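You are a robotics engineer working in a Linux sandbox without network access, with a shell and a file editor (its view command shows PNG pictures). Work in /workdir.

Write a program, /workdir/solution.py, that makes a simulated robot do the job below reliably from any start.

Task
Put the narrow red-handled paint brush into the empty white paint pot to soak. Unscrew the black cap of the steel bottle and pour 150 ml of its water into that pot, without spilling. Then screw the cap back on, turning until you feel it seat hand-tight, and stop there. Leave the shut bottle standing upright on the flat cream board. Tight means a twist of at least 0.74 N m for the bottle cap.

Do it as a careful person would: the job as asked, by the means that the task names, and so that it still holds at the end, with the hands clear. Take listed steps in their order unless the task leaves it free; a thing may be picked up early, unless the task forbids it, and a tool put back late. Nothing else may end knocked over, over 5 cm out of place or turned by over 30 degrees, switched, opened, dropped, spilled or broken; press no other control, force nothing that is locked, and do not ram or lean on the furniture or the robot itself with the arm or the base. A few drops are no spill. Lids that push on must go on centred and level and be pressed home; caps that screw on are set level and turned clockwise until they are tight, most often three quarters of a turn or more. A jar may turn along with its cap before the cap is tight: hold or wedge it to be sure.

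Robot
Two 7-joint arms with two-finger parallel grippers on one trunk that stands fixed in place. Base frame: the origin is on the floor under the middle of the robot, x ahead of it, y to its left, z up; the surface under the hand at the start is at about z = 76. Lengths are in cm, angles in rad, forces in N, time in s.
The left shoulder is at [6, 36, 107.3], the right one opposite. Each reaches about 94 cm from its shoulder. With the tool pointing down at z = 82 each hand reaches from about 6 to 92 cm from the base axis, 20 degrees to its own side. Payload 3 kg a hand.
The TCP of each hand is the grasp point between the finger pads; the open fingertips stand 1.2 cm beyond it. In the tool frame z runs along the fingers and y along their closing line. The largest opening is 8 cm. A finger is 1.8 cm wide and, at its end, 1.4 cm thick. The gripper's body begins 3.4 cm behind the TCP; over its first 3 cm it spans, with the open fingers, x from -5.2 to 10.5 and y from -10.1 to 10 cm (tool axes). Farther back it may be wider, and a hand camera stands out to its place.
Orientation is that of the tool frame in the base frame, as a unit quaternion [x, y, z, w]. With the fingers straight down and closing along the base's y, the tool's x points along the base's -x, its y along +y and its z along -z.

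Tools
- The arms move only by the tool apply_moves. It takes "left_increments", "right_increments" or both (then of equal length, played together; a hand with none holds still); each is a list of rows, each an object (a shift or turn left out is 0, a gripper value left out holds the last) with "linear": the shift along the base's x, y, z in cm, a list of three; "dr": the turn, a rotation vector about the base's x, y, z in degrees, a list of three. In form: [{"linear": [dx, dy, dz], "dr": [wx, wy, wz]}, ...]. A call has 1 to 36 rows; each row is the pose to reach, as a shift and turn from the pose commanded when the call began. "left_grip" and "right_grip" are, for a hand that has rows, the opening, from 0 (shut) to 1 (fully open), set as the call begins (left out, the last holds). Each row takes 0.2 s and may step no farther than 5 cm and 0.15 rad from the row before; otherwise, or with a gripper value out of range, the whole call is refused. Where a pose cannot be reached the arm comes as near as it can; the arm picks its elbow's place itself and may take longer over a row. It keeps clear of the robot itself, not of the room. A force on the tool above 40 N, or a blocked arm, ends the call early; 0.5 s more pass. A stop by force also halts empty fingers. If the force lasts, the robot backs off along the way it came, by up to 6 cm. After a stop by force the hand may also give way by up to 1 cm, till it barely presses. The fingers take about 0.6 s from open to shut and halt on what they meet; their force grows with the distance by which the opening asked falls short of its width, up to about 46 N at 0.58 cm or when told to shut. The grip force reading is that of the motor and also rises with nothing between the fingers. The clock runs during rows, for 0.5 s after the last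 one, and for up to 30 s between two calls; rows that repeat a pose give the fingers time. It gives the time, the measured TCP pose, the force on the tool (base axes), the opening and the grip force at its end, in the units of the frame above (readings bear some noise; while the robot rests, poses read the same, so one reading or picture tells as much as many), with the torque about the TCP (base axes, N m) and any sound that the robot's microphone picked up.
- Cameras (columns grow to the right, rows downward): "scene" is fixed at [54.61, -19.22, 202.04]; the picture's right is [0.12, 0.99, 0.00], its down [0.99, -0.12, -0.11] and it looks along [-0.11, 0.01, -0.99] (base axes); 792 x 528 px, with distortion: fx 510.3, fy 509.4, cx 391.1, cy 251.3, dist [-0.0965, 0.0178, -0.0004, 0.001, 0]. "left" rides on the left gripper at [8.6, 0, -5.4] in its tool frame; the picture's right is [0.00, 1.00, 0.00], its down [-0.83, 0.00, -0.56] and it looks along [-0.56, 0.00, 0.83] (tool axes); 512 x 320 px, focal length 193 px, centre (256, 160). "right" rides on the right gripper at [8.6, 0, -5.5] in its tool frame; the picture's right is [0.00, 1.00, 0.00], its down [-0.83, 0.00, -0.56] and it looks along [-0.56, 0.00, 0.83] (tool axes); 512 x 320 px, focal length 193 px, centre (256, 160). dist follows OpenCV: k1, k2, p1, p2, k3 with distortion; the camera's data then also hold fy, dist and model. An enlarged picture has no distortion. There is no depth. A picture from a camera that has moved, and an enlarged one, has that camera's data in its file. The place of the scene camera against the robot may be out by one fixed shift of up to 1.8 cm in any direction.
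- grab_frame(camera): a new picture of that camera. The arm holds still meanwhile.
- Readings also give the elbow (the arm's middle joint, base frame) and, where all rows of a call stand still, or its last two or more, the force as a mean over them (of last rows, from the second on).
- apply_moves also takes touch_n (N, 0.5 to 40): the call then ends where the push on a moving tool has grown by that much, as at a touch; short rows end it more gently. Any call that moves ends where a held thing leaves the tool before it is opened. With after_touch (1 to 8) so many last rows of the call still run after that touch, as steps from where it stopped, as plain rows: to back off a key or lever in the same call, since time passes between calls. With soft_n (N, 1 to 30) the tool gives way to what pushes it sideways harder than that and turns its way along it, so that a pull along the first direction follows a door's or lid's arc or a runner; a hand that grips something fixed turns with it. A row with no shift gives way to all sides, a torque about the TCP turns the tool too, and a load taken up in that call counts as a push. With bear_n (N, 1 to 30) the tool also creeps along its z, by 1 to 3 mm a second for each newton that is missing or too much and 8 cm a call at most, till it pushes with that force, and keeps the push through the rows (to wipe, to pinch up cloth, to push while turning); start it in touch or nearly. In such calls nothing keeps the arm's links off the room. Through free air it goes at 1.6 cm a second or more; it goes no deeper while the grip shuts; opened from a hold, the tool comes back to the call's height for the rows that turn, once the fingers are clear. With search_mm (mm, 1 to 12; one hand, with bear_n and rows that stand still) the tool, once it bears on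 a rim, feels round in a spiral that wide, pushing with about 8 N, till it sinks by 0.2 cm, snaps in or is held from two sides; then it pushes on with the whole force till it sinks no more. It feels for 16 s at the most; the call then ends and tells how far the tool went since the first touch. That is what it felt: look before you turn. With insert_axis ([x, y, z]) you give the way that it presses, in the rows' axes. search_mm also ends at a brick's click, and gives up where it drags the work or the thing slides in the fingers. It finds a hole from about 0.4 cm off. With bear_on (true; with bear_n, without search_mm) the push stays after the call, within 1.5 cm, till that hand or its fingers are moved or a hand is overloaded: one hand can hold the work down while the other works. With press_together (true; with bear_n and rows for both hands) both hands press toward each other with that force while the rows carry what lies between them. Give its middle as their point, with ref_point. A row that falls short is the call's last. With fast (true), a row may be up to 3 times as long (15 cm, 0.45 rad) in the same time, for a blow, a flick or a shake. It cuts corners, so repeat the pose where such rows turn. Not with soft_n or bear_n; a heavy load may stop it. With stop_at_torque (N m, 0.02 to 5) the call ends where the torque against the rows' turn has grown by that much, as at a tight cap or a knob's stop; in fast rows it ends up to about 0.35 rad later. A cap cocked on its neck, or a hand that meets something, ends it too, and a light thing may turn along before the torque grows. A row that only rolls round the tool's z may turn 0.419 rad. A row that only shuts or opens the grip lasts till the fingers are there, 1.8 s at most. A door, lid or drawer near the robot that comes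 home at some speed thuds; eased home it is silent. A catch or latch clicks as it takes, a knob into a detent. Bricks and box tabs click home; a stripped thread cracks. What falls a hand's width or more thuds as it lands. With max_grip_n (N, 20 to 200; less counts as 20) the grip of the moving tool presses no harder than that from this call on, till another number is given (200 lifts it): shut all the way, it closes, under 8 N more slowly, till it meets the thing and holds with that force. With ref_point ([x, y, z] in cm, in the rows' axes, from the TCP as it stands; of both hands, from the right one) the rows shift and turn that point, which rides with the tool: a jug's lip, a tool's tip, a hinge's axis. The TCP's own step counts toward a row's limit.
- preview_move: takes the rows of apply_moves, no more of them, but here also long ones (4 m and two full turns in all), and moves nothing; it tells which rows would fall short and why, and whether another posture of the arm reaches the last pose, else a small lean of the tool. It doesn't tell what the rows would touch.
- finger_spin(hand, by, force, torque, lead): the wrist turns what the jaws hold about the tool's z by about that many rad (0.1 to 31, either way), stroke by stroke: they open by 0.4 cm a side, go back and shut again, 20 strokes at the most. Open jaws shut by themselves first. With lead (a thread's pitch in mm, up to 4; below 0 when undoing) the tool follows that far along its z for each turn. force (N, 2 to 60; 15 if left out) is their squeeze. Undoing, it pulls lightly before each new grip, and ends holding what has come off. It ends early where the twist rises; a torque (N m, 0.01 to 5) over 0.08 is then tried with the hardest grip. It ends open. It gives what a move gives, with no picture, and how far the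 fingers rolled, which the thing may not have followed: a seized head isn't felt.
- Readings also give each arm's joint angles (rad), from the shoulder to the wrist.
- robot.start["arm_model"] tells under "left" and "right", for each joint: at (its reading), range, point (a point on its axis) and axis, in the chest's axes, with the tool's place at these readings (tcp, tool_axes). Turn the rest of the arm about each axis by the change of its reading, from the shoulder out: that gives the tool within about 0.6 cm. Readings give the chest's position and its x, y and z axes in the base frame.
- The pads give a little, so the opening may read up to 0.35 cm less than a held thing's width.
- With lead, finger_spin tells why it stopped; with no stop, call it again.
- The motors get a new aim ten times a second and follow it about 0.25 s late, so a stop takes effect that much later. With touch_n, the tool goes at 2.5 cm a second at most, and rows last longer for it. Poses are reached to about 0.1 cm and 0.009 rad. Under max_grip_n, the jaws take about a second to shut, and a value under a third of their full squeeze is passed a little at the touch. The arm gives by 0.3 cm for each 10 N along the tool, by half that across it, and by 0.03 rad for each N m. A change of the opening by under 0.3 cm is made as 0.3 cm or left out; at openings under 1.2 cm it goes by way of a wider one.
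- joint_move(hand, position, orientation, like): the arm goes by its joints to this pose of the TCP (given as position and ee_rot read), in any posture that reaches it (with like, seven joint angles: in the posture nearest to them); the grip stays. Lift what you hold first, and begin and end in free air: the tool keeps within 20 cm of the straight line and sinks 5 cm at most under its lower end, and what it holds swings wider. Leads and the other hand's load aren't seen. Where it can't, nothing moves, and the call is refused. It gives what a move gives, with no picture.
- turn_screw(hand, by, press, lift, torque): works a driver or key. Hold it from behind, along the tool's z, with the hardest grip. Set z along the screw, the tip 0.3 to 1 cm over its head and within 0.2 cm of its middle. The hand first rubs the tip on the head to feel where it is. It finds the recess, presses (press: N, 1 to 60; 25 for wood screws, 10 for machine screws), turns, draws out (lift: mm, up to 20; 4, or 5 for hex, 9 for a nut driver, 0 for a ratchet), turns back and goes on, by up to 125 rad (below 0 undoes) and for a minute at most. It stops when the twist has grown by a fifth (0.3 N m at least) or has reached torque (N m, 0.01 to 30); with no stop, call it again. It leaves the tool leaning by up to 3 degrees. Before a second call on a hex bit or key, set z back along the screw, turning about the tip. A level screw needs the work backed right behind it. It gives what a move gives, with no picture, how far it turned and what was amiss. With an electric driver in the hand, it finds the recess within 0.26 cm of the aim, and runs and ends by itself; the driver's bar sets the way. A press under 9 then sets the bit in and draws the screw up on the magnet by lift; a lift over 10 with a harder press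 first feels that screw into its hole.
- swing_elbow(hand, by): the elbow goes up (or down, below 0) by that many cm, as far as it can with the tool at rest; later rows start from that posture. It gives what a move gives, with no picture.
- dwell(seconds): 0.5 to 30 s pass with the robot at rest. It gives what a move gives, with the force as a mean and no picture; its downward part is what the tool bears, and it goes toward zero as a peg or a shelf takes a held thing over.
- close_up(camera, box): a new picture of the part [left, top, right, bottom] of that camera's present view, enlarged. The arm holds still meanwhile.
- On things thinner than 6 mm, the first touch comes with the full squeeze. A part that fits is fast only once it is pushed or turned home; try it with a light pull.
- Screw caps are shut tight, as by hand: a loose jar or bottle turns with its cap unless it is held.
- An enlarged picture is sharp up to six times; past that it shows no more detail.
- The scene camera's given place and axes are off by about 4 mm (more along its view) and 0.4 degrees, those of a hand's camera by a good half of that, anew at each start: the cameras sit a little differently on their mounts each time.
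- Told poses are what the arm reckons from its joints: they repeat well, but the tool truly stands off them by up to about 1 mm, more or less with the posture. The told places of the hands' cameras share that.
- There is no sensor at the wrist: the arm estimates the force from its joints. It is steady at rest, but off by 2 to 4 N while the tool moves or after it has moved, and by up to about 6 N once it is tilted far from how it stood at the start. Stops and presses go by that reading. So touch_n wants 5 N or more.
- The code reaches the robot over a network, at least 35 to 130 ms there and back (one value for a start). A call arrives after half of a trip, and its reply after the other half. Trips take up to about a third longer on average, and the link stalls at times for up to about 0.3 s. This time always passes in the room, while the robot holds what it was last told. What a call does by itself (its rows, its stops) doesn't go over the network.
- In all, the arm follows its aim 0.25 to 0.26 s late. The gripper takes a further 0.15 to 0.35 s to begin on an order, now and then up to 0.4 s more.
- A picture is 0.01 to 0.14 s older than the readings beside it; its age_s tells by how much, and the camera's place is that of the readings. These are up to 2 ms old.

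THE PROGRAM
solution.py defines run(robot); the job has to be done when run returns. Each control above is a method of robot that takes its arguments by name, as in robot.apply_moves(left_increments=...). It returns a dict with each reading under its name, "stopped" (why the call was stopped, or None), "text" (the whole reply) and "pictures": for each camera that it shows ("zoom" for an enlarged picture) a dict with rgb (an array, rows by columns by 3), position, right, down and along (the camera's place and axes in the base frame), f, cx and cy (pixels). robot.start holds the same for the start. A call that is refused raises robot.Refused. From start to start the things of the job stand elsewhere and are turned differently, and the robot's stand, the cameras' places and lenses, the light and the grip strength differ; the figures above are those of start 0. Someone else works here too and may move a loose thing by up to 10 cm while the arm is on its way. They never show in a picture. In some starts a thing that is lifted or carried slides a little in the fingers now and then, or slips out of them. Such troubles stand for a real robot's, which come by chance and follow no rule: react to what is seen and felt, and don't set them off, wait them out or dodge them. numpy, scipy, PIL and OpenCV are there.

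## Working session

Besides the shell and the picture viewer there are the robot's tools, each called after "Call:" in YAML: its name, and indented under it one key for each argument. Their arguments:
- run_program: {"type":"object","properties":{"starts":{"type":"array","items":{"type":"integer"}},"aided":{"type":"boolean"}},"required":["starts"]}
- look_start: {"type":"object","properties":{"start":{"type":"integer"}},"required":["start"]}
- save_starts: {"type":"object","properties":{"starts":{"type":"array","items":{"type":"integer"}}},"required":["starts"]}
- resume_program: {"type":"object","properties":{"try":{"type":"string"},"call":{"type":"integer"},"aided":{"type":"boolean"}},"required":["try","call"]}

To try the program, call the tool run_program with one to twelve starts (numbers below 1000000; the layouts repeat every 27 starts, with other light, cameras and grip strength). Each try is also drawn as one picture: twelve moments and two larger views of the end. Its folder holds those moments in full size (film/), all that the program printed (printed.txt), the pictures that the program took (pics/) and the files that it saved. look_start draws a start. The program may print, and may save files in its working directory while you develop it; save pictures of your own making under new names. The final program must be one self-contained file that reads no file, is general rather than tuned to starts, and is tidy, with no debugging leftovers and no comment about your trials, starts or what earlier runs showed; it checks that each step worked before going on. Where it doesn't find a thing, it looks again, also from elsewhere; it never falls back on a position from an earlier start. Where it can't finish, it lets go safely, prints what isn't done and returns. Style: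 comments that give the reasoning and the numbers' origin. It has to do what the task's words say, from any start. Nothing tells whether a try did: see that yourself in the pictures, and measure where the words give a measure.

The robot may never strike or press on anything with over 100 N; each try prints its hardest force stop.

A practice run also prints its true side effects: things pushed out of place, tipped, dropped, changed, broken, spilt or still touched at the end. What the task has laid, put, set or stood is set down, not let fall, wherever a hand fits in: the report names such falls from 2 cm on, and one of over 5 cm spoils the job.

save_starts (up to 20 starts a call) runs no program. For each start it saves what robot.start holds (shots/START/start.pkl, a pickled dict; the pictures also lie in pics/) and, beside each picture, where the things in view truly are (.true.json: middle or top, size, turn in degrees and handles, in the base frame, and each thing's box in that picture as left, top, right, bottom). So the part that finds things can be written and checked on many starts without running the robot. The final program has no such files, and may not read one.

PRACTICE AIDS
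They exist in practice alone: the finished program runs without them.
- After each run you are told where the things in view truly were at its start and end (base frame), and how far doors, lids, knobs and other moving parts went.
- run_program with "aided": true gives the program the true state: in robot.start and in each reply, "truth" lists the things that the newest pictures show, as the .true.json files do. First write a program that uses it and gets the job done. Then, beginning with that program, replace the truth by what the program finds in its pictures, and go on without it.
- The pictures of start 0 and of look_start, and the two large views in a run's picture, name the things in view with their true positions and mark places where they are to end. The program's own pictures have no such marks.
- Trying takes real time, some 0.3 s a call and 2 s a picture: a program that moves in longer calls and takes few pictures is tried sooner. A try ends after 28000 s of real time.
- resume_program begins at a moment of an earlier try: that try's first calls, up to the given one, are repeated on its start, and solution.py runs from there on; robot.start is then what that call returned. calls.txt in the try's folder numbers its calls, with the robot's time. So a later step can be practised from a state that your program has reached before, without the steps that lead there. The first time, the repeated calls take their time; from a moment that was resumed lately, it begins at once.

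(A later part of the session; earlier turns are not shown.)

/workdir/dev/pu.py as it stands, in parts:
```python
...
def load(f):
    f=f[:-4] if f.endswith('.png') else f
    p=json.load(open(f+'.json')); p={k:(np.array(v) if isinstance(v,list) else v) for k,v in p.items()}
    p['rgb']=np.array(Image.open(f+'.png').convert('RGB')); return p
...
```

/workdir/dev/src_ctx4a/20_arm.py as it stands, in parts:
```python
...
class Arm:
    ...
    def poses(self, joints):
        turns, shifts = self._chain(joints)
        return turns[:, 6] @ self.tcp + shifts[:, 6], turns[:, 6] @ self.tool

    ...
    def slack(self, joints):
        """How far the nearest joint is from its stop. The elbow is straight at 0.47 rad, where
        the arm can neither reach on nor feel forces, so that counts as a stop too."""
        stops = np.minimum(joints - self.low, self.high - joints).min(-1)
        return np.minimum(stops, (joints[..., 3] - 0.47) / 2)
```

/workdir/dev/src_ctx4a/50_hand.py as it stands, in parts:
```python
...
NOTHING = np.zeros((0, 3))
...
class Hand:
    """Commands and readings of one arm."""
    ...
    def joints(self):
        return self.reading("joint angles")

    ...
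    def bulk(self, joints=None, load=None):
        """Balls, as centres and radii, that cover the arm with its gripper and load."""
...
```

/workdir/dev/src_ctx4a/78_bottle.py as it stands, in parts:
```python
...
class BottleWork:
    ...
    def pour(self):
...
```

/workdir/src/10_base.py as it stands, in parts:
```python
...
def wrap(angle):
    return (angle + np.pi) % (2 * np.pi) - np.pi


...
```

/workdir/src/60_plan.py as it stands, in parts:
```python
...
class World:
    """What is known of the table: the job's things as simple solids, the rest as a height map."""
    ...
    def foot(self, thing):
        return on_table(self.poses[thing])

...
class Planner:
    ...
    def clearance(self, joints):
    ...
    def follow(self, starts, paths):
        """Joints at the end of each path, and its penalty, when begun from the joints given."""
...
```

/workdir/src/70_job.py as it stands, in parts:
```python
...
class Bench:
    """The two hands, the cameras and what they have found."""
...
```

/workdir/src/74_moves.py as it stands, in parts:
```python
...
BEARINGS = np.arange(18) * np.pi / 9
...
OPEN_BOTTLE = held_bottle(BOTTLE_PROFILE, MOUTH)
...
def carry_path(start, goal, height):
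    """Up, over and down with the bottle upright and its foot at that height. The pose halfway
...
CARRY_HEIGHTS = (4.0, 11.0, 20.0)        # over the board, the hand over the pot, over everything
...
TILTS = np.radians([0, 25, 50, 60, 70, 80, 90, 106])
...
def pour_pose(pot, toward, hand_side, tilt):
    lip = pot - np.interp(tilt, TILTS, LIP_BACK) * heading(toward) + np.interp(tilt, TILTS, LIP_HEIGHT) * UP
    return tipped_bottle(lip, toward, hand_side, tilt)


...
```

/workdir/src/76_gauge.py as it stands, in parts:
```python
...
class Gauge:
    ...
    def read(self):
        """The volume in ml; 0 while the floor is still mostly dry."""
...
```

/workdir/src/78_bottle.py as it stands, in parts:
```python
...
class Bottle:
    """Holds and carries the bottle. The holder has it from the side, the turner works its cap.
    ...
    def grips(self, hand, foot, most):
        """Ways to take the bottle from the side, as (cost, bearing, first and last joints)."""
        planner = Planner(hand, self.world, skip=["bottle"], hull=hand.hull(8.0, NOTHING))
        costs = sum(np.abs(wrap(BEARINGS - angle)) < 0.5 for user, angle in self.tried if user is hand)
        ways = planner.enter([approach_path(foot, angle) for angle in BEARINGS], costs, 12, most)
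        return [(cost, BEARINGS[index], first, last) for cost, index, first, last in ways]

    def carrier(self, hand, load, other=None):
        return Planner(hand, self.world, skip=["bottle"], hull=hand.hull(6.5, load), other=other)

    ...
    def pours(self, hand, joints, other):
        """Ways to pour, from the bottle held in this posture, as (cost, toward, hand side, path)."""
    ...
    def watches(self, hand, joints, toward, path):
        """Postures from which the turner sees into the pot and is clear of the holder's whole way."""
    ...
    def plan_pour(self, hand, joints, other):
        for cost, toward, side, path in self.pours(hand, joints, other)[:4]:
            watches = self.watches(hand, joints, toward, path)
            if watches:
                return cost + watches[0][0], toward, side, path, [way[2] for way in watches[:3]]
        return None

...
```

```bash
cd /workdir && grep -v "pic \|held" runs/030_start24/log.txt | cut -c1-210 | sed -n '40,200p'
```

```text
#32 joint t53.4 R93 l [36.93, 27.31, 127.83] F [-0.9, 0.5, 0.3] M [-0.15, -0.25, -0.15] w 8.0 q [0.18, -0.67, -0.03, 2.16, 0.2, 1.71, 0.22] 
#33 joint t54.4 R95 r [37.04, -35.28, 127.79] F [-0.4, 0.2, -2.1] M [0.13, -0.1, -0.22] w 8.0 q [0.12, -0.68, -0.15, 2.15, 0.11, 1.76, 0.07] 
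  find pot 3 [58.64 38.23  0.  ] 0.74 err [-0.26 -0.37] 
  <find_leaning_brush 0.0s (([[56.52, 34.26, 77.1 ],    [63.45, 47.24, 93.05]]), (0.915372596067541))
STATE brush 36
  find bottle 1 [28.1   9.11  0.  ] 0.6 err [-0.1  -0.69] 
  find pot 1 [58.69 38.37  0.  ] 0.73 err [-0.21 -0.23] 
  <plan_hold 7.2s (right, (2.0943951023931953), ([-0.16, 0.52, 0.53, 2.42, 1.29, 1.39, 0.32]))
#39 joint t64.3 R116 r [42.36, -16.32, 105.1] F [0.0, 0.4, 0.2] M [-0.13, -0.13, 0.08] w 8.0 q [0.0, -0.08, 0.16, 2.28, 0.7, 1.58, 0.2] 
#40 joint t66.0 R119 r [34.76, -2.44, 89.04] F [0.4, -0.8, -1.5] M [0.17, -0.35, -0.19] w 8.0 q [-0.16, 0.52, 0.52, 2.42, 1.29, 1.4, 0.31] 
  find bottle 1 [28.3   9.22  0.  ] 0.35 err [ 0.1  -0.58] 
  find bottle 2 [28.19  9.89  0.  ] 0.55 err [-0.01  0.09] 
  find bottle 3 [28.28  9.11  0.  ] 0.44 err [ 0.08 -0.69] 
ahead [-0.06  0.86  0.  ] 0.59 [-0.16  0.17]
#45 apply t68.4 R125 r [31.73, 3.61, 84.95] F [0.9, 0.3, -0.4] M [-0.22, -0.25, 0.08] w 8.0 q [-0.04, 0.68, 0.56, 2.36, 1.4, 1.26, 0.23] 
ahead [ 0.1  -0.17  0.  ] 0.57 [-0.06 -0.  ]
#47 apply t72.7 R131 r [28.36, 9.48, 85.0] F [0.8, -0.3, -0.1] M [0.04, -0.39, -0.23] w 8.0 q [0.06, 0.72, 0.64, 2.33, 1.53, 1.17, 0.2] {'touch_n': 6.0}
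#48 apply t74.3 R134 r [28.38, 9.48, 85.0] F [0.6, 0.0, -0.1] M [0.09, -0.34, -0.24] w 6.53 q [0.06, 0.72, 0.64, 2.33, 1.53, 1.17, 0.2] {'right_grip': 0.0}
  <take 0.8s True
STATE hold 48
#49 joint t76.2 R138 l [34.91, 17.16, 118.23] F [-0.6, -0.1, 0.1] M [-0.04, -0.17, -0.14] w 8.0 q [0.45, -0.67, 0.05, 2.4, 0.14, 1.44, -0.37] 
#50 joint t77.7 R141 l [28.18, 9.76, 108.82] F [-1.3, -0.7, -0.7] M [0.04, -0.19, -0.08] w 8.0 q [0.74, -0.67, 0.12, 2.65, 0.08, 1.16, -0.95] 
  <go_over 0.4s (4.537856055185257)
#52 apply t80.0 R149 l [28.23, 9.77, 108.77] F [-1.1, 1.1, -0.2] M [-0.17, -0.06, -0.22] w 8.0 q [0.04, -0.88, 0.7, 2.61, 0.53, 1.31, 1.8] 
cap [-0.05  0.06  0.  ] [ 0.24 -0.12  0.  ] [0.7  0.79] 75 1.8 [-0.04  0.04]
#54 joint t82.0 R154 l [27.92, 9.93, 109.57] F [-1.3, 0.2, -0.4] M [-0.04, -0.15, -0.04] w 8.0 q [0.2, -0.82, 0.57, 2.62, 0.43, 1.27, 1.08] 
#55 joint t83.8 R159 l [27.87, 10.03, 109.88] F [-0.8, -1.1, 0.2] M [0.06, -0.16, -0.17] w 8.0 q [0.34, -0.78, 0.45, 2.63, 0.33, 1.24, 0.36] 
#56 joint t85.5 R163 l [27.97, 9.96, 109.59] F [-0.7, -0.6, -0.2] M [0.07, -0.19, -0.12] w 8.0 q [0.48, -0.73, 0.33, 2.64, 0.24, 1.21, -0.37] 
#57 joint t87.3 R168 l [28.21, 9.74, 108.82] F [-1.7, 0.1, 0.9] M [-0.01, -0.09, -0.01] w 8.0 q [0.61, -0.68, 0.23, 2.64, 0.15, 1.17, -1.11] 
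  <go_over 0.2s (4.4505895925855405)
#58 apply t88.6 R171 l [28.12, 9.87, 102.73] F [-1.4, -0.2, 0.8] M [-0.16, -0.15, -0.14] w 8.0 q [0.62, -0.62, 0.25, 2.76, 0.17, 0.99, -1.1] 
#59 apply t90.4 R175 l [28.2, 9.84, 99.76] F [-0.1, -1.1, -0.2] M [0.01, -0.06, -0.17] w 8.0 q [0.62, -0.56, 0.26, 2.8, 0.18, 0.89, -1.09] {'touch_n': 8.0}
#60 apply t92.5 R181 l [28.22, 9.84, 99.76] F [0.4, -1.0, -0.2] M [-0.02, -0.04, -0.16] w 4.95 q [0.62, -0.56, 0.26, 2.8, 0.18, 0.89, -1.09] {'left_grip': 0.0}
#61 apply t95.0 R189 l [28.15, 9.93, 99.77] F [-1.6, 2.6, 0.7] M [-0.25, 0.11, -0.93] w 4.95 q [0.55, -0.57, 0.33, 2.8, 0.23, 0.91, -0.76] 
#62 apply t99.6 R207 l [28.08, 9.92, 99.97] F [-2.2, 0.8, 0.3] M [-0.19, 0.09, -0.37] w 4.95 q [0.03, -0.8, 0.86, 2.77, 0.67, 1.08, 1.66] 
#63 apply t101.2 R211 l [28.17, 9.93, 99.95] F [-1.0, 1.2, 0.5] M [-0.18, -0.1, -0.26] w 8.0 q [0.02, -0.8, 0.86, 2.77, 0.67, 1.08, 1.66] {'left_grip': 1.0}
#64 apply t102.8 R215 l [28.2, 9.89, 108.85] F [-1.5, -0.1, -0.2] M [-0.14, -0.14, -0.19] w 8.0 q [0.03, -0.89, 0.7, 2.62, 0.55, 1.32, 1.68] 
#66 apply t105.0 R220 l [28.12, 9.84, 108.74] F [-0.1, 0.3, -0.4] M [-0.09, -0.01, -0.22] w 8.0 q [0.73, -0.67, 0.12, 2.64, 0.08, 1.17, -1.04] 
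cap [-0.19  0.32  0.  ] [-0.18  0.15  0.  ] [0.82 0.69] 255 2.4 [-0.08  0.04]
#68 apply t106.3 R224 l [27.99, 10.08, 102.97] F [-0.4, 0.0, -0.1] M [-0.02, -0.22, -0.08] w 8.0 q [0.74, -0.61, 0.13, 2.76, 0.09, 1.0, -1.04] 
#69 apply t108.1 R228 l [28.05, 10.06, 99.96] F [-0.3, 0.4, -0.2] M [-0.14, -0.14, -0.18] w 8.0 q [0.74, -0.56, 0.14, 2.81, 0.1, 0.9, -1.04] {'touch_n': 8.0}
#70 apply t110.2 R233 l [28.07, 10.06, 99.98] F [0.1, 0.3, -0.3] M [-0.21, -0.15, -0.15] w 4.95 q [0.74, -0.56, 0.14, 2.81, 0.1, 0.9, -1.04] {'left_grip': 0.0}
#71 apply t112.7 R241 l [28.04, 10.07, 100.0] F [1.1, 0.9, 0.3] M [-0.11, 0.11, -0.19] w 4.95 q [0.66, -0.57, 0.22, 2.81, 0.15, 0.9, -0.68] 
#72 apply t117.3 R259 l [28.02, 10.05, 100.17] F [0.3, -2.1, -1.0] M [0.01, -0.32, -0.08] w 4.95 q [0.14, -0.75, 0.76, 2.78, 0.58, 1.02, 1.73] 
#73 apply t118.9 R263 l [28.02, 10.05, 100.17] F [-0.9, 0.2, -0.2] M [0.01, -0.12, -0.06] w 8.0 q [0.13, -0.74, 0.76, 2.78, 0.57, 1.03, 1.74] {'left_grip': 1.0}
#74 apply t120.4 R268 l [27.97, 10.13, 108.78] F [-1.1, 0.1, -0.6] M [-0.12, -0.19, -0.31] w 8.0 q [0.13, -0.85, 0.63, 2.63, 0.48, 1.28, 1.75] 
#76 apply t122.7 R274 l [28.03, 10.08, 108.81] F [-1.1, 1.1, 0.8] M [-0.25, -0.17, 0.0] w 8.0 q [0.84, -0.67, 0.03, 2.65, 0.02, 1.17, -0.99] 
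cap [-0.18  0.32  0.  ] [-0.24  0.16  0.  ] [0.76 0.68] 75 2.2 [0.   0.11]
#78 apply t124.0 R278 l [27.98, 10.19, 103.15] F [-1.4, 1.5, 0.8] M [-0.16, -0.17, -0.17] w 8.0 q [0.83, -0.62, 0.03, 2.76, 0.02, 1.0, -0.98] 
#79 apply t125.8 R282 l [28.01, 10.13, 100.19] F [-0.9, 1.0, 1.4] M [0.01, -0.28, -0.2] w 8.0 q [0.83, -0.56, 0.03, 2.81, 0.03, 0.9, -0.98] {'touch_n': 8.0}
#80 apply t127.8 R288 l [28.04, 10.12, 100.21] F [-0.4, 1.1, 1.4] M [0.0, -0.29, -0.22] w 4.95 q [0.83, -0.56, 0.03, 2.81, 0.03, 0.9, -0.99] {'left_grip': 0.0}
#81 apply t130.4 R296 l [28.02, 10.11, 100.22] F [-1.2, 0.5, 1.0] M [-0.07, -0.32, -0.12] w 4.95 q [0.76, -0.57, 0.11, 2.81, 0.09, 0.9, -0.63] 
#82 apply t135.0 R313 l [27.98, 10.14, 100.24] F [0.7, -3.0, 0.6] M [-0.1, -0.13, -0.17] w 4.95 q [0.23, -0.7, 0.66, 2.79, 0.49, 0.99, 1.8] 
#84 apply t137.7 R323 l [28.01, 10.15, 101.76] F [-1.2, -0.2, -0.3] M [-0.15, -0.26, -0.08] w 4.95 q [0.23, -0.73, 0.64, 2.77, 0.48, 1.04, 1.8] {'touch_n': 8.0}
#85 apply t139.6 R330 l [27.96, 10.2, 108.26] F [-2.0, 0.4, -0.2] M [-0.22, -0.18, -0.25] w 4.95 q [0.22, -0.8, 0.56, 2.65, 0.42, 1.24, 1.8] 
  <lift_off 0.0s True
STATE open 85
GIVEUP the pot is out of reach
#86 joint t141.8 R339 l [27.9, 10.17, 108.79] F [-1.0, 0.4, 0.0] M [-0.16, -0.22, -0.13] w 4.95 q [0.32, -0.78, 0.48, 2.65, 0.35, 1.22, 1.08] 
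#87 joint t143.6 R345 l [27.91, 10.06, 109.07] F [-1.0, -0.3, 1.1] M [-0.03, -0.2, -0.16] w 4.95 q [0.43, -0.74, 0.39, 2.65, 0.28, 1.2, 0.35] 
#88 joint t145.3 R353 l [27.97, 9.91, 109.01] F [-0.9, 0.9, 0.6] M [-0.15, -0.2, -0.16] w 4.95 q [0.52, -0.71, 0.31, 2.64, 0.22, 1.19, -0.37] 
#89 joint t147.1 R361 l [28.13, 9.71, 108.84] F [-1.5, 0.7, -0.4] M [-0.11, -0.39, -0.14] w 4.95 q [0.61, -0.68, 0.23, 2.64, 0.16, 1.17, -1.11] 
#90 apply t147.8 R363 l [28.12, 9.7, 108.81] F [-1.3, 0.7, 0.0] M [-0.12, -0.32, -0.05] w 4.95 q [0.61, -0.68, 0.23, 2.64, 0.15, 1.17, -1.1] 
#92 apply t150.4 R375 l [28.11, 9.71, 108.87] F [-1.1, 0.0, -1.2] M [-0.04, -0.36, -0.12] w 4.95 q [-0.09, -0.98, 0.78, 2.6, 0.64, 1.39, 1.59] 
mouth [-0.19  0.3   0.04] [ 0.2  -0.09  0.04] [0.9  0.85]
slide [-0.08  0.    0.06] [0.   0.83 0.  ] 0.6760067887978489
#95 apply t153.1 R388 l [28.01, 10.08, 102.29] F [0.1, 0.0, -1.2] M [-0.11, -0.06, -0.12] w 4.95 q [-0.07, -0.94, 0.9, 2.72, 0.72, 1.22, 1.58] 
#96 apply t156.8 R404 l [28.01, 10.02, 100.39] F [-0.2, 0.6, 1.9] M [-0.19, 0.1, -0.2] w 4.92 q [-0.07, -0.91, 0.94, 2.75, 0.76, 1.17, 1.58] {'touch_n': 6.0} !! stopped in row 16 (left hand): the force on the t
#97 apply t158.0 R409 l [28.02, 9.99, 100.39] F [-0.1, 0.4, 0.6] M [-0.2, -0.03, -0.25] w 4.92 q [-0.07, -0.91, 0.94, 2.75, 0.75, 1.17, 1.58] {'touch_n': 6.0} !! stopped in row 3 (left hand): the force on the t
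cap seat [ 0.06 -0.03  0.08]
#98 apply t159.6 R414 l [28.01, 10.01, 100.38] F [-1.4, 0.5, 0.3] M [-0.15, -0.37, -0.2] w 7.02 q [-0.07, -0.91, 0.94, 2.75, 0.75, 1.17, 1.59] {'left_grip': 0.875}
#99 apply t160.3 R417 l [27.97, 10.1, 100.31] F [-1.3, 0.6, 0.6] M [-0.13, -0.34, -0.21] w 7.02 q [-0.08, -0.9, 0.94, 2.75, 0.75, 1.17, 1.58] 
#100 apply t161.9 R423 l [28.02, 10.09, 100.31] F [-0.4, 0.4, 0.7] M [-0.14, -0.28, -0.21] w 4.95 q [-0.08, -0.9, 0.94, 2.75, 0.75, 1.17, 1.58] {'left_grip': 0.0}
#101 apply t170.9 R473 l [27.99, 10.04, 100.09] F [0.0, -0.8, 3.5] M [-0.3, 0.01, -0.08] w 4.95 q [0.56, -0.6, 0.32, 2.82, 0.23, 0.9, -1.14] {'bear_n': 5.0, 'stop_at_torque': 0.55}
tighten 0 0.0 [0.13 0.09] 100.09 [ 0.  -0.8  3.5]
#102 apply t172.4 R480 l [27.96, 10.16, 100.0] F [0.0, 0.8, 0.1] M [-0.24, 0.03, -0.13] w 8.0 q [0.56, -0.59, 0.32, 2.81, 0.23, 0.91, -1.14] {'left_grip': 1.0}
#103 apply t174.0 R488 l [27.97, 10.2, 108.68] F [-1.0, -0.4, -1.4] M [-0.14, -0.14, -0.17] w 8.0 q [0.56, -0.71, 0.27, 2.66, 0.19, 1.18, -1.14] 
#105 apply t176.3 R500 l [27.95, 10.09, 108.71] F [-0.2, 0.3, -0.3] M [-0.06, -0.23, -0.07] w 8.0 q [-0.14, -1.04, 0.81, 2.61, 0.68, 1.42, 1.56] 
cap [-0.19  0.32  0.  ] [ 0.18 -0.19  0.  ] [0.77 0.81] 75 2.3 [-0.04  0.11]
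#107 apply t177.6 R508 l [27.98, 10.21, 102.9] F [-0.2, 0.4, 0.5] M [-0.09, 0.03, -0.02] w 8.0 q [-0.12, -1.0, 0.92, 2.71, 0.77, 1.28, 1.54] 
#108 apply t179.4 R517 l [27.98, 10.22, 99.95] F [-0.6, 0.7, 1.3] M [-0.17, -0.16, -0.14] w 8.0 q [-0.12, -0.97, 0.99, 2.76, 0.83, 1.2, 1.52] {'touch_n': 8.0}
#109 apply t181.3 R527 l [28.01, 10.21, 99.97] F [0.1, 0.2, 1.0] M [-0.15, -0.11, -0.25] w 4.95 q [-0.13, -0.97, 0.99, 2.76, 0.83, 1.2, 1.52] {'left_grip': 0.0}
#110 apply t192.0 R606 l [28.02, 10.04, 99.8] F [-0.4, 0.1, 0.1] M [-0.13, -0.25, -0.25] w 4.95 q [0.41, -0.61, 0.48, 2.8, 0.34, 0.93, -0.87] {'bear_n': 5.0, 'stop_at_torque': 0.55} !! stopped in row 29 (left h
tighten 1 0.37 [ 0.   -0.12] 99.8 [-0.4  0.1  0.1]
#111 apply t192.8 R612 l [28.02, 10.14, 99.81] F [-0.6, -1.5, -1.0] M [-0.28, -0.39, 0.44] w 4.95 q [0.43, -0.61, 0.46, 2.81, 0.33, 0.92, -0.92] 
tighten 1 0.28 [0.69 0.52] 99.81 [-0.6 -1.5 -1. ]
#112 apply t193.5 R617 l [28.01, 10.11, 99.8] F [-1.4, 0.0, 0.0] M [-0.26, -0.37, 0.69] w 4.95 q [0.44, -0.61, 0.44, 2.81, 0.32, 0.92, -1.0] 
tighten 1 0.19 [0.94 0.65] 99.8 [-1.4  0.   0. ]
#113 apply t194.3 R622 l [28.05, 10.1, 99.79] F [-1.9, -0.7, 0.4] M [-0.09, -0.32, 0.91] w 4.95 q [0.46, -0.6, 0.43, 2.81, 0.3, 0.92, -1.06] 
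tighten 1 0.1 [1.16 1.03] 99.79 [-1.9 -0.7  0.4]
turned 6.188150451156383
#114 apply t195.9 R628 l [28.04, 10.1, 99.79] F [-1.8, 0.7, -0.5] M [-0.21, -0.33, -0.16] w 8.0 q [0.47, -0.6, 0.42, 2.81, 0.3, 0.92, -1.09] {'left_grip': 1.0}
#115 apply t197.5 R635 l [27.97, 10.17, 108.86] F [-0.5, 0.1, 0.3] M [-0.07, -0.1, -0.35] w 8.0 q [0.47, -0.72, 0.35, 2.65, 0.25, 1.2, -1.09] 
STATE shut 115
#116 apply t199.2 R643 l [27.94, 10.16, 117.74] F [-0.7, -0.6, -0.1] M [-0.03, 0.06, -0.12] w 8.0 q [0.44, -0.75, 0.31, 2.44, 0.22, 1.43, -1.08] 
#117 joint t200.9 R652 l [33.9, 17.66, 122.87] F [-0.3, -0.2, -0.9] M [-0.15, -0.06, -0.21] w 8.0 q [0.21, -0.71, 0.21, 2.3, 0.24, 1.58, -0.47] 
#118 joint t202.6 R661 l [37.04, 27.24, 127.84] F [-1.5, 1.5, -0.4] M [-0.19, -0.36, 0.05] w 8.0 q [-0.02, -0.67, 0.09, 2.15, 0.27, 1.74, 0.14] 
#119 apply t203.8 R669 r [28.3, 9.46, 85.0] F [1.2, -0.6, -0.9] M [0.09, -0.23, -0.06] w 6.55 q [0.05, 0.72, 0.64, 2.34, 1.54, 1.17, 0.19] {'touch_n': 6.0} !! stopped in row 3 (right hand): the force on the too
#120 apply t205.3 R673 r [28.3, 9.46, 85.0] F [1.3, -0.8, -0.9] M [0.04, -0.14, -0.05] w 8.0 q [0.05, 0.72, 0.64, 2.34, 1.54, 1.17, 0.19] {'right_grip': 1.0}
#121 apply t207.9 R680 r [34.7, -1.76, 89.16] F [1.9, 0.4, -0.3] M [-0.25, 0.02, -0.24] w 8.0 q [-0.15, 0.52, 0.54, 2.42, 1.32, 1.38, 0.32] 
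#122 joint t209.7 R684 r [43.64, -17.06, 105.77] F [-0.7, 0.5, -1.2] M [0.05, 0.06, -0.24] w 8.0 q [-0.21, -0.08, 0.32, 2.28, 0.78, 1.59, 0.11] 
#123 joint t211.5 R689 r [36.94, -35.27, 127.85] F [-0.8, 0.9, -1.5] M [-0.04, -0.19, -0.17] w 8.0 q [-0.2, -0.67, 0.06, 2.14, 0.22, 1.79, -0.08] 
```

View /workdir/runs/030_start24/film.png

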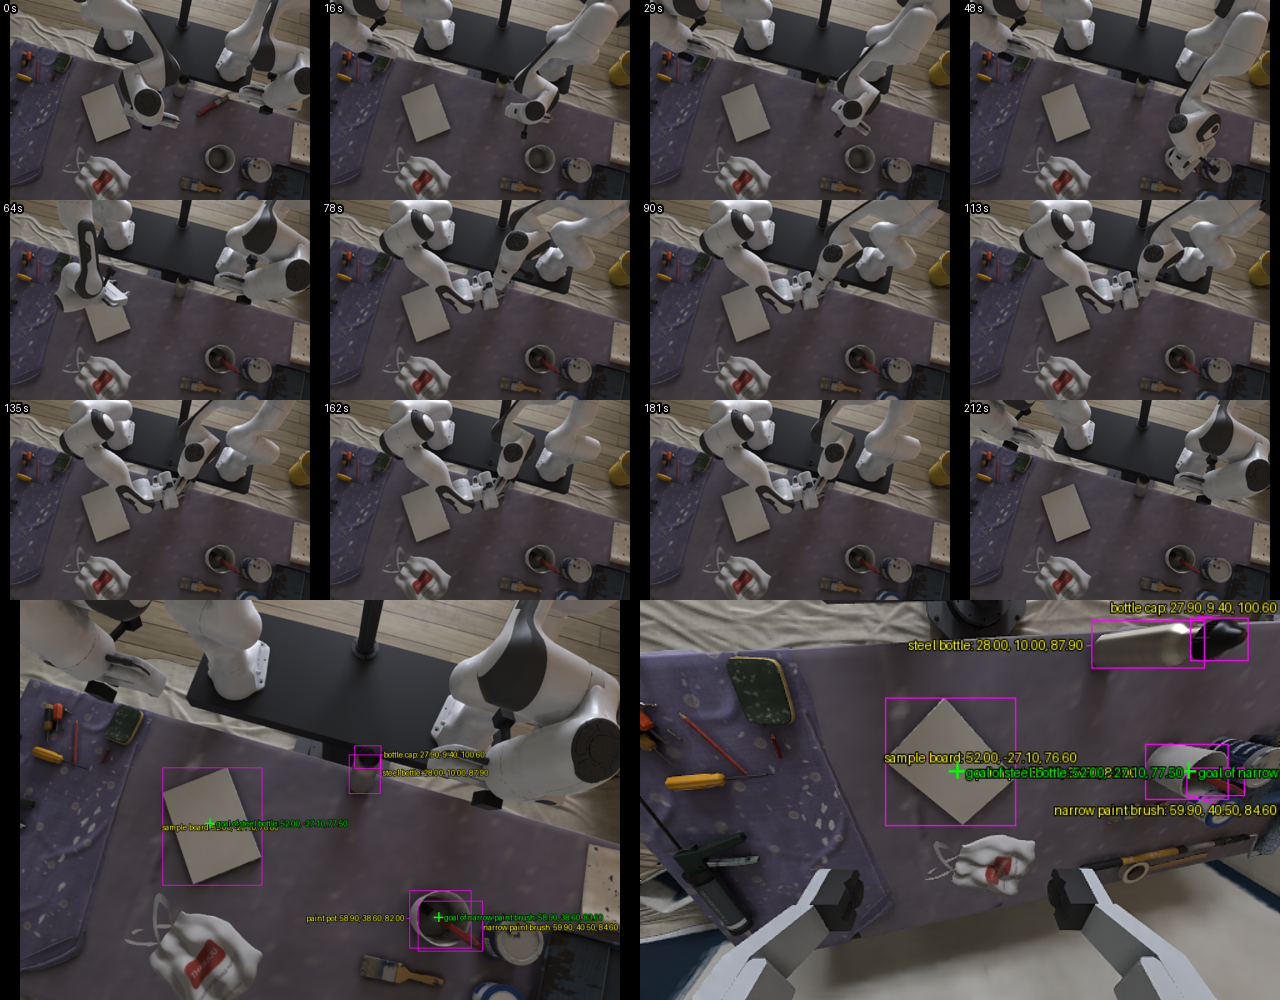

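```bash
cd /workdir && cat dev/o2.py | head -40; ls runs/030_start24
```

```text
exec(open('/workdir/dev/off.py').read())
LOG=lambda *a:None
B,T,views=bench(4); w=B.world; K=BrushWork(B); pot=w.foot('pot')
for h in B.hands[1:]:
    for g in SOAK_GRIPS:
        s=K.soaks(h,g); print(h.name,g,[(round(float(c),1),round(np.degrees(a[0])),float(a[1])) for c,a,_ in s[:4]])
t=time.time(); print(K.plan(w.poses['brush']),time.time()-t)
options = [(way[0], hand, SHIFT_GRIPS[index], way[2]) for hand in B.hands for index, way in K.picks(hand, w.poses["brush"], SHIFT_GRIPS).items()]
_, hand, grip, joints = min(options, key=lambda option: option[0]); print(hand.name,grip)
for pose in K.resting_poses(hand)[:24]:
    p=K.picks(hand,pose,[grip]) and K.plan(pose); print(pose,p and (p[0].name,p[1]),round(time.time()-t,1))
brush.pkl
calls.txt
film
film.png
hold.pkl
log.txt
open.pkl
pics
printed.txt
shut.pkl
solution.py
start.pkl
```

```bash
cd /workdir && cat > dev/ls.py <<'EOF'
# offline: load a saved state with joints taken from the log
import glob,pickle,numpy as np,cv2,time,re,sys
exec(''.join(open(f).read() for f in sorted(glob.glob('/workdir/src/*.py'))))
np.set_printoptions(precision=2,suppress=True,linewidth=220)
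LOG=lambda *a:None; TRUE={}
def state(run,name):
    S=pickle.load(open(f'{run}/{name}.pkl','rb')); st=pickle.load(open(run+'/start.pkl','rb')); rd=dict(st)
    class Rb: start=st
    B=Bench.__new__(Bench); B.left,B.right=B.hands=[Hand(Rb,k,rd) for k in('left','right')]; B.left.other,B.right.other=B.right,B.left
    B.world=World.__new__(World); vars(B.world).update(S['world']); B.edge=S['edge']; B.scene_cloth=S['scene']
    for h,d in zip(B.hands,S['hands']): vars(h).update(d)
    for l in open(run+'/log.txt'):
        if l.startswith('STATE '+name): break
        m=re.match(r'#\d+ \w+ t\S+ R\d+ (\w) .* w (\S+) q (\[.*?\])',l)
        if m:
            h=B.left if m[1]=='l' else B.right; setq(h,eval(m[3])); rd[h.name+'_grip_width']=float(m[2])
    W=Bottle(B)
    for k,v in S['w'].items(): setattr(W,k,getattr(B,v) if isinstance(v,str) and v in('left','right') else v)
    return B,W
def setq(h,q):
    q=np.array(q); p,t=h.arm.poses(q[None]); h.readings[h.name+'_joint angles']=q; h.readings[h.name+'_position']=p[0]; h.readings[h.name+'_ee_rot']=Rotation.from_matrix(t[0]).as_quat(); h.aim=h.pose
EOF
cat > /tmp/a.py <<'EOF'
exec(open('/workdir/dev/ls.py').read())
B,W=state('runs/030_start24','open'); h=W.holder
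P=W.pours(h,h.joints,(NOTHING,[]))
print([(round(c,2),round(np.degrees(t)),s,p[0][0][2]-85) for c,t,s,p in P])
for c,t,s,p in P[:8]: print([round(w[0],2) for w in W.watches(h,h.joints,t,p)[:3]])
B,W=state('runs/030_start24','brush'); foot=B.world.foot('bottle')
for hand in (B.right,B.left):
    print(hand.name,len(W.turns(hand.other, foot, BEARINGS[::3], (NOTHING, []))))
    for cost, angle, first, last in W.grips(hand, foot, 14):
        turns = W.turns(hand.other, foot, BEARINGS[::3], hand.bulk(last, NOTHING))
        P=W.pours(hand,last,(NOTHING,[])); pour=turns and W.plan_pour(hand,last,(NOTHING,[]))
        print(round(cost,2),round(np.degrees(angle)),last,turns and round(turns[0][0],2),[(round(c,2),round(np.degrees(t)),s) for c,t,s,p in P[:3]],pour and round(pour[0],2))
EOF
python3 /tmp/a.py
```

```text
[]
right 11
0.11 140 [0.6  0.68 0.09 2.12 1.36 1.59 0.34] 0.65 [] None
0.11 120 [0.45 0.6  0.26 2.34 1.67 1.4  0.2 ] 0.64 [] None
0.11 140 [0.42 0.7  0.28 2.13 1.29 1.49 0.37] 0.65 [] None
0.13 160 [0.43 0.83 0.31 1.88 0.95 1.64 0.5 ] 0.65 [] None
0.14 160 [0.37 0.85 0.38 1.88 0.92 1.61 0.52] 0.65 [] None
0.15 140 [ 0.89  0.69 -0.21  2.12  1.48  1.75  0.32] 1.18 [] None
0.15 120 [ 0.9   0.59 -0.19  2.35  1.81  1.62  0.23] 0.64 [] None
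0.16 140 [ 0.95  0.7  -0.27  2.12  1.5   1.78  0.32] 1.42 [] None
0.19 120 [0.05 0.72 0.64 2.34 1.53 1.17 0.2 ] 0.64 [] None
0.21 160 [ 1.13  0.89 -0.48  1.84  1.34  2.06  0.34] [] [] []
0.22 140 [ 1.14  0.75 -0.46  2.12  1.59  1.89  0.32] [] [] []
0.3 140 [ 1.32  0.83 -0.66  2.12  1.69  2.03  0.33] [] [] []
0.32 100 [0.52 0.52 0.24 2.51 2.12 1.41 0.04] 0.64 [] None
0.32 100 [0.34 0.56 0.41 2.5  2.07 1.33 0.  ] 0.64 [] None
left 9
0.09 200 [0.33 0.64 0.07 2.21 0.75 1.76 0.23] [] [(np.float64(0.89), 60, 1), (np.float64(0.94), 40, 1), (np.float64(0.99), 20, 1)] []
0.11 200 [ 0.54  0.64 -0.14  2.19  0.82  1.84  0.17] [] [(np.float64(0.89), 60, 1), (np.float64(0.94), 40, 1), (np.float64(0.99), 20, 1)] []
0.11 180 [0.37 0.72 0.15 2.03 0.51 1.87 0.27] [] [(np.float64(0.85), 60, 1), (np.float64(0.89), 40, 1), (np.float64(0.94), 20, 1)] []
0.11 180 [ 0.63  0.72 -0.11  2.02  0.59  1.95  0.16] [] [(np.float64(0.83), 60, 1), (np.float64(0.89), 40, 1), (np.float64(0.94), 20, 1)] []
0.13 160 [ 0.73  0.78 -0.08  1.87  0.37  2.04  0.12] [] [(np.float64(0.78), 60, 1), (np.float64(0.83), 40, 1), (np.float64(0.89), 20, 1)] []
0.14 160 [0.43 0.8  0.23 1.89 0.26 1.98 0.28] [] [(np.float64(0.8), 60, 1), (np.float64(0.83), 40, 1), (np.float64(0.89), 20, 1)] []
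0.14 100 [ 1.03  0.79  0.06  1.87 -0.36  2.04 -0.12] [] [(np.float64(0.78), 0, 1), (np.float64(0.78), 20, 1), (np.float64(0.83), 40, 1)] []
0.14 100 [ 1.15  0.78 -0.06  1.88 -0.32  2.02 -0.18] [] [(np.float64(0.78), 0, 1), (np.float64(0.78), 20, 1), (np.float64(0.83), 40, 1)] []
0.15 200 [-0.13  0.72  0.51  2.24  0.58  1.6   0.41] 0.15 [(np.float64(0.94), 40, 1), (np.float64(0.99), 20, 1), (np.float64(1.04), 0, 1)] None
0.16 160 [0.27 0.84 0.4  1.9  0.2  1.96 0.37] [] [(np.float64(0.83), 40, 1), (np.float64(0.85), 60, 1), (np.float64(0.89), 20, 1)] []
0.17 200 [ 0.84  0.7  -0.42  2.18  0.91  1.97  0.07] [] [(np.float64(0.89), 60, 1), (np.float64(0.94), 40, 1), (np.float64(0.99), 20, 1)] []
0.17 160 [ 1.03  0.84 -0.4   1.86  0.47  2.13 -0.05] [] [(np.float64(0.78), 60, 1), (np.float64(0.83), 40, 1), (np.float64(0.89), 20, 1)] []
0.19 180 [ 1.01  0.81 -0.5   1.99  0.72  2.11 -0.02] [] [(np.float64(0.83), 60, 1), (np.float64(0.89), 40, 1), (np.float64(0.94), 20, 1)] []
0.21 180 [-0.14  0.87  0.65  2.06  0.28  1.74  0.55] 0.34 [(np.float64(0.89), 40, 1), (np.float64(0.94), 20, 1), (np.float64(0.99), 0, 1)] None
```

```bash
cd /workdir && cat > /tmp/a.py <<'EOF'
exec(open('/workdir/dev/ls.py').read())
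B,W=state('runs/030_start24','open'); h=W.holder; w=B.world
print(h.arm.low,h.arm.high, w.poses, w.handle)
pot=w.foot('pot'); start=[p[0] for p in h.arm.poses(h.joints[None])]
P=W.carrier(h,OPEN_BOTTLE,(NOTHING,[]))
for side in(-1,1):
  for toward in BEARINGS:
    if abs(wrap(toward+side*np.pi/2-np.radians(55)))>1.2: continue
    for height in CARRY_HEIGHTS:
        path=carry_path(start,pour_pose(pot,toward,side,0.0),height)+[pour_pose(pot,toward,side,t) for t in TILTS[1:]]
        for n in range(1,len(path)+1):
            j,c=P.follow(h.joints,[path[:n]])
            if np.isinf(c[0]): break
        print(side,round(np.degrees(toward)),round(np.degrees(wrap(toward+side*np.pi/2))),height,'leg',n,j[0],'slack',h.arm.slack(j).round(2),'room',P.clearance(j).round(1),h.arm.poses(j)[0][0])
EOF
python3 /tmp/a.py
```

```text
[-2.86 -1.73 -2.86  0.1  -2.86 -0.58 -3.65] [2.86 1.73 2.86 3.04 2.86 3.12 2.08] {'pot': array([58.69, 38.37,  0.  ]), 'board': array([ 52.03, -27.13,   2.25])} [[-2.12 -3.97  1.1 ]
 [ 4.81  9.01 17.05]]
-1 80 -10 4.0 leg 2 [ 0.04  0.71  0.83  2.35  2.86  1.21 -0.43] slack [0.] room [5.8] [40.74 15.1  89.38]
-1 80 -10 11.0 leg 2 [ 0.04  0.44  0.87  2.4   2.86  1.1  -0.29] slack [0.] room [12.8] [39.22 15.73 96.5 ]
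-1 80 -10 20.0 leg 2 [-0.05  0.05  0.98  2.45  2.86  0.91  0.14] slack [0.01] room [18.1] [ 39.26  13.81 105.  ]
-1 100 10 4.0 leg 3 [ 0.08  0.75  0.75  2.18  2.86  1.09 -0.37] slack [0.] room [5.5] [48.09 15.64 89.05]
-1 100 10 11.0 leg 3 [ 0.08  0.53  0.78  2.22  2.86  1.   -0.27] slack [0.] room [12.6] [47.15 16.19 96.26]
-1 100 10 20.0 leg 3 [ 0.02  0.29  0.86  2.22  2.86  0.82 -0.14] slack [0.] room [17.5] [ 46.86  16.3  105.04]
-1 120 30 4.0 leg 3 [ 0.18  0.88  0.65  1.82  2.82  0.91 -0.3 ] slack [0.05] room [5.5] [57.94 18.66 89.  ]
-1 120 30 11.0 leg 3 [ 0.18  0.71  0.65  1.86  2.86  0.82 -0.23] slack [0.] room [9.4] [57.8  18.77 96.04]
-1 120 30 20.0 leg 3 [ 0.16  0.53  0.7   1.85  2.86  0.67 -0.17] slack [0.] room [13.4] [ 57.58  18.91 105.05]
-1 140 50 4.0 leg 3 [0.52 1.36 0.49 0.72 2.61 0.42 0.  ] slack [0.12] room [0.6] [73.07 25.83 89.  ]
-1 140 50 11.0 leg 4 [0.54 1.35 0.45 0.72 2.63 0.43 0.02] slack [0.13] room [0.6] [73.08 25.84 88.95]
-1 140 50 20.0 leg 4 [0.55 1.34 0.44 0.72 2.64 0.43 0.03] slack [0.13] room [0.6] [73.08 25.84 88.95]
-1 160 70 4.0 leg 3 [0.66 1.55 0.38 0.38 1.7  0.58 0.93] slack [-0.04] room [0.8] [70.51 30.03 90.08]
-1 160 70 11.0 leg 3 [0.59 1.34 0.45 0.62 1.71 0.54 0.89] slack [0.08] room [4.1] [71.34 29.98 96.63]
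-1 160 70 20.0 leg 3 [0.63 1.32 0.42 0.46 1.5  0.49 1.19] slack [-0.] room [11.6] [ 72.89  29.93 105.03]
-1 180 90 4.0 leg 3 [0.37 1.17 0.53 1.19 1.5  0.96 0.76] slack [0.36] room [0.7] [59.1  27.38 89.  ]
-1 180 90 11.0 leg 3 [0.33 1.04 0.57 1.28 1.5  0.93 0.81] slack [0.41] room [0.9] [59.1  27.38 96.  ]
-1 180 90 20.0 leg 3 [0.59 1.36 0.52 0.44 1.19 0.88 1.35] slack [-0.01] room [9.8] [ 66.77  32.48 105.32]
-1 200 110 4.0 leg 3 [0.42 1.25 0.51 1.06 1.3  1.13 0.9 ] slack [0.29] room [-0.6] [55.41 29.29 89.  ]
-1 200 110 11.0 leg 3 [0.38 1.11 0.56 1.16 1.29 1.1  0.95] slack [0.35] room [0.5] [55.41 29.29 96.  ]
-1 200 110 20.0 leg 3 [0.56 1.33 0.57 0.52 1.08 1.15 1.35] slack [0.02] room [9.4] [ 60.3   33.15 104.97]
1 0 90 4.0 leg 11 [0.35 1.17 1.01 1.35 1.87 0.42 2.08] slack [0.] room [2.3] [45.53 38.02 96.08]
1 0 90 11.0 leg 11 [0.36 1.15 0.98 1.35 1.88 0.43 2.08] slack [0.] room [2.4] [45.53 38.02 96.08]
1 0 90 20.0 leg 11 [0.36 1.16 0.99 1.35 1.88 0.43 2.08] slack [0.] room [2.3] [45.53 38.02 96.08]
1 20 110 4.0 leg 9 [0.42 1.02 0.63 1.44 1.55 0.9  2.06] slack [0.02] room [2.5] [45.24 33.1  92.48]
1 20 110 11.0 leg 9 [0.42 1.02 0.64 1.44 1.54 0.9  2.06] slack [0.02] room [2.5] [45.24 33.1  92.48]
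1 20 110 20.0 leg 9 [0.4  1.04 0.66 1.44 1.52 0.88 2.06] slack [0.02] room [2.5] [45.24 33.1  92.48]
1 260 -10 4.0 leg 2 [ 0.38  0.94  0.73  1.81  2.86  0.92 -0.42] slack [0.] room [5.6] [42.5  30.56 89.11]
1 260 -10 11.0 leg 2 [ 0.38  0.76  0.74  1.85  2.86  0.83 -0.37] slack [0.] room [7.8] [41.81 30.82 96.29]
1 260 -10 20.0 leg 2 [ 0.26  0.49  0.83  1.97  2.82  0.7  -0.11] slack [0.04] room [14.4] [ 40.62  27.48 105.  ]
1 280 10 4.0 leg 2 [ 0.44  0.98  0.72  1.72  2.86  0.87 -0.42] slack [0.] room [5.5] [41.34 33.44 89.08]
1 280 10 11.0 leg 2 [ 0.45  0.81  0.72  1.76  2.86  0.79 -0.38] slack [0.] room [8.] [40.72 33.66 96.26]
1 280 10 20.0 leg 2 [ 0.32  0.54  0.81  1.9   2.81  0.67 -0.13] slack [0.05] room [14.3] [ 39.58  29.98 105.  ]
1 300 30 4.0 leg 3 [ 0.49  1.    0.71  1.66  2.83  0.82 -0.39] slack [0.03] room [5.5] [39.91 35.4  89.  ]
1 300 30 11.0 leg 3 [ 0.5   0.83  0.71  1.7   2.86  0.75 -0.34] slack [0.] room [8.] [39.56 35.52 96.12]
1 300 30 20.0 leg 3 [ 0.49  0.66  0.73  1.69  2.86  0.61 -0.3 ] slack [0.] room [12.5] [ 39.35  35.57 105.11]
1 320 50 4.0 leg 3 [ 0.61  1.09  0.69  1.43  2.86  0.74 -0.42] slack [0.] room [5.] [39.72 40.25 89.07]
1 320 50 11.0 leg 3 [ 0.61  0.94  0.68  1.48  2.86  0.67 -0.4 ] slack [0.] room [6.] [39.29 40.38 96.2 ]
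1 320 50 20.0 leg 3 [ 0.52  0.69  0.73  1.64  2.86  0.57 -0.21] slack [0.] room [11.8] [ 38.53  36.8  105.01]
1 340 70 4.0 leg 3 [ 0.74  1.21  0.65  1.13  2.81  0.59 -0.34] slack [0.05] room [2.9] [40.64 44.57 89.  ]
1 340 70 11.0 leg 3 [ 0.75  1.06  0.62  1.19  2.86  0.53 -0.33] slack [0.] room [4.1] [40.55 44.6  96.03]
1 340 70 20.0 leg 3 [ 0.77  0.92  0.59  1.17  2.86  0.4  -0.31] slack [0.] room [12.6] [ 40.64  44.57 105.  ]
```

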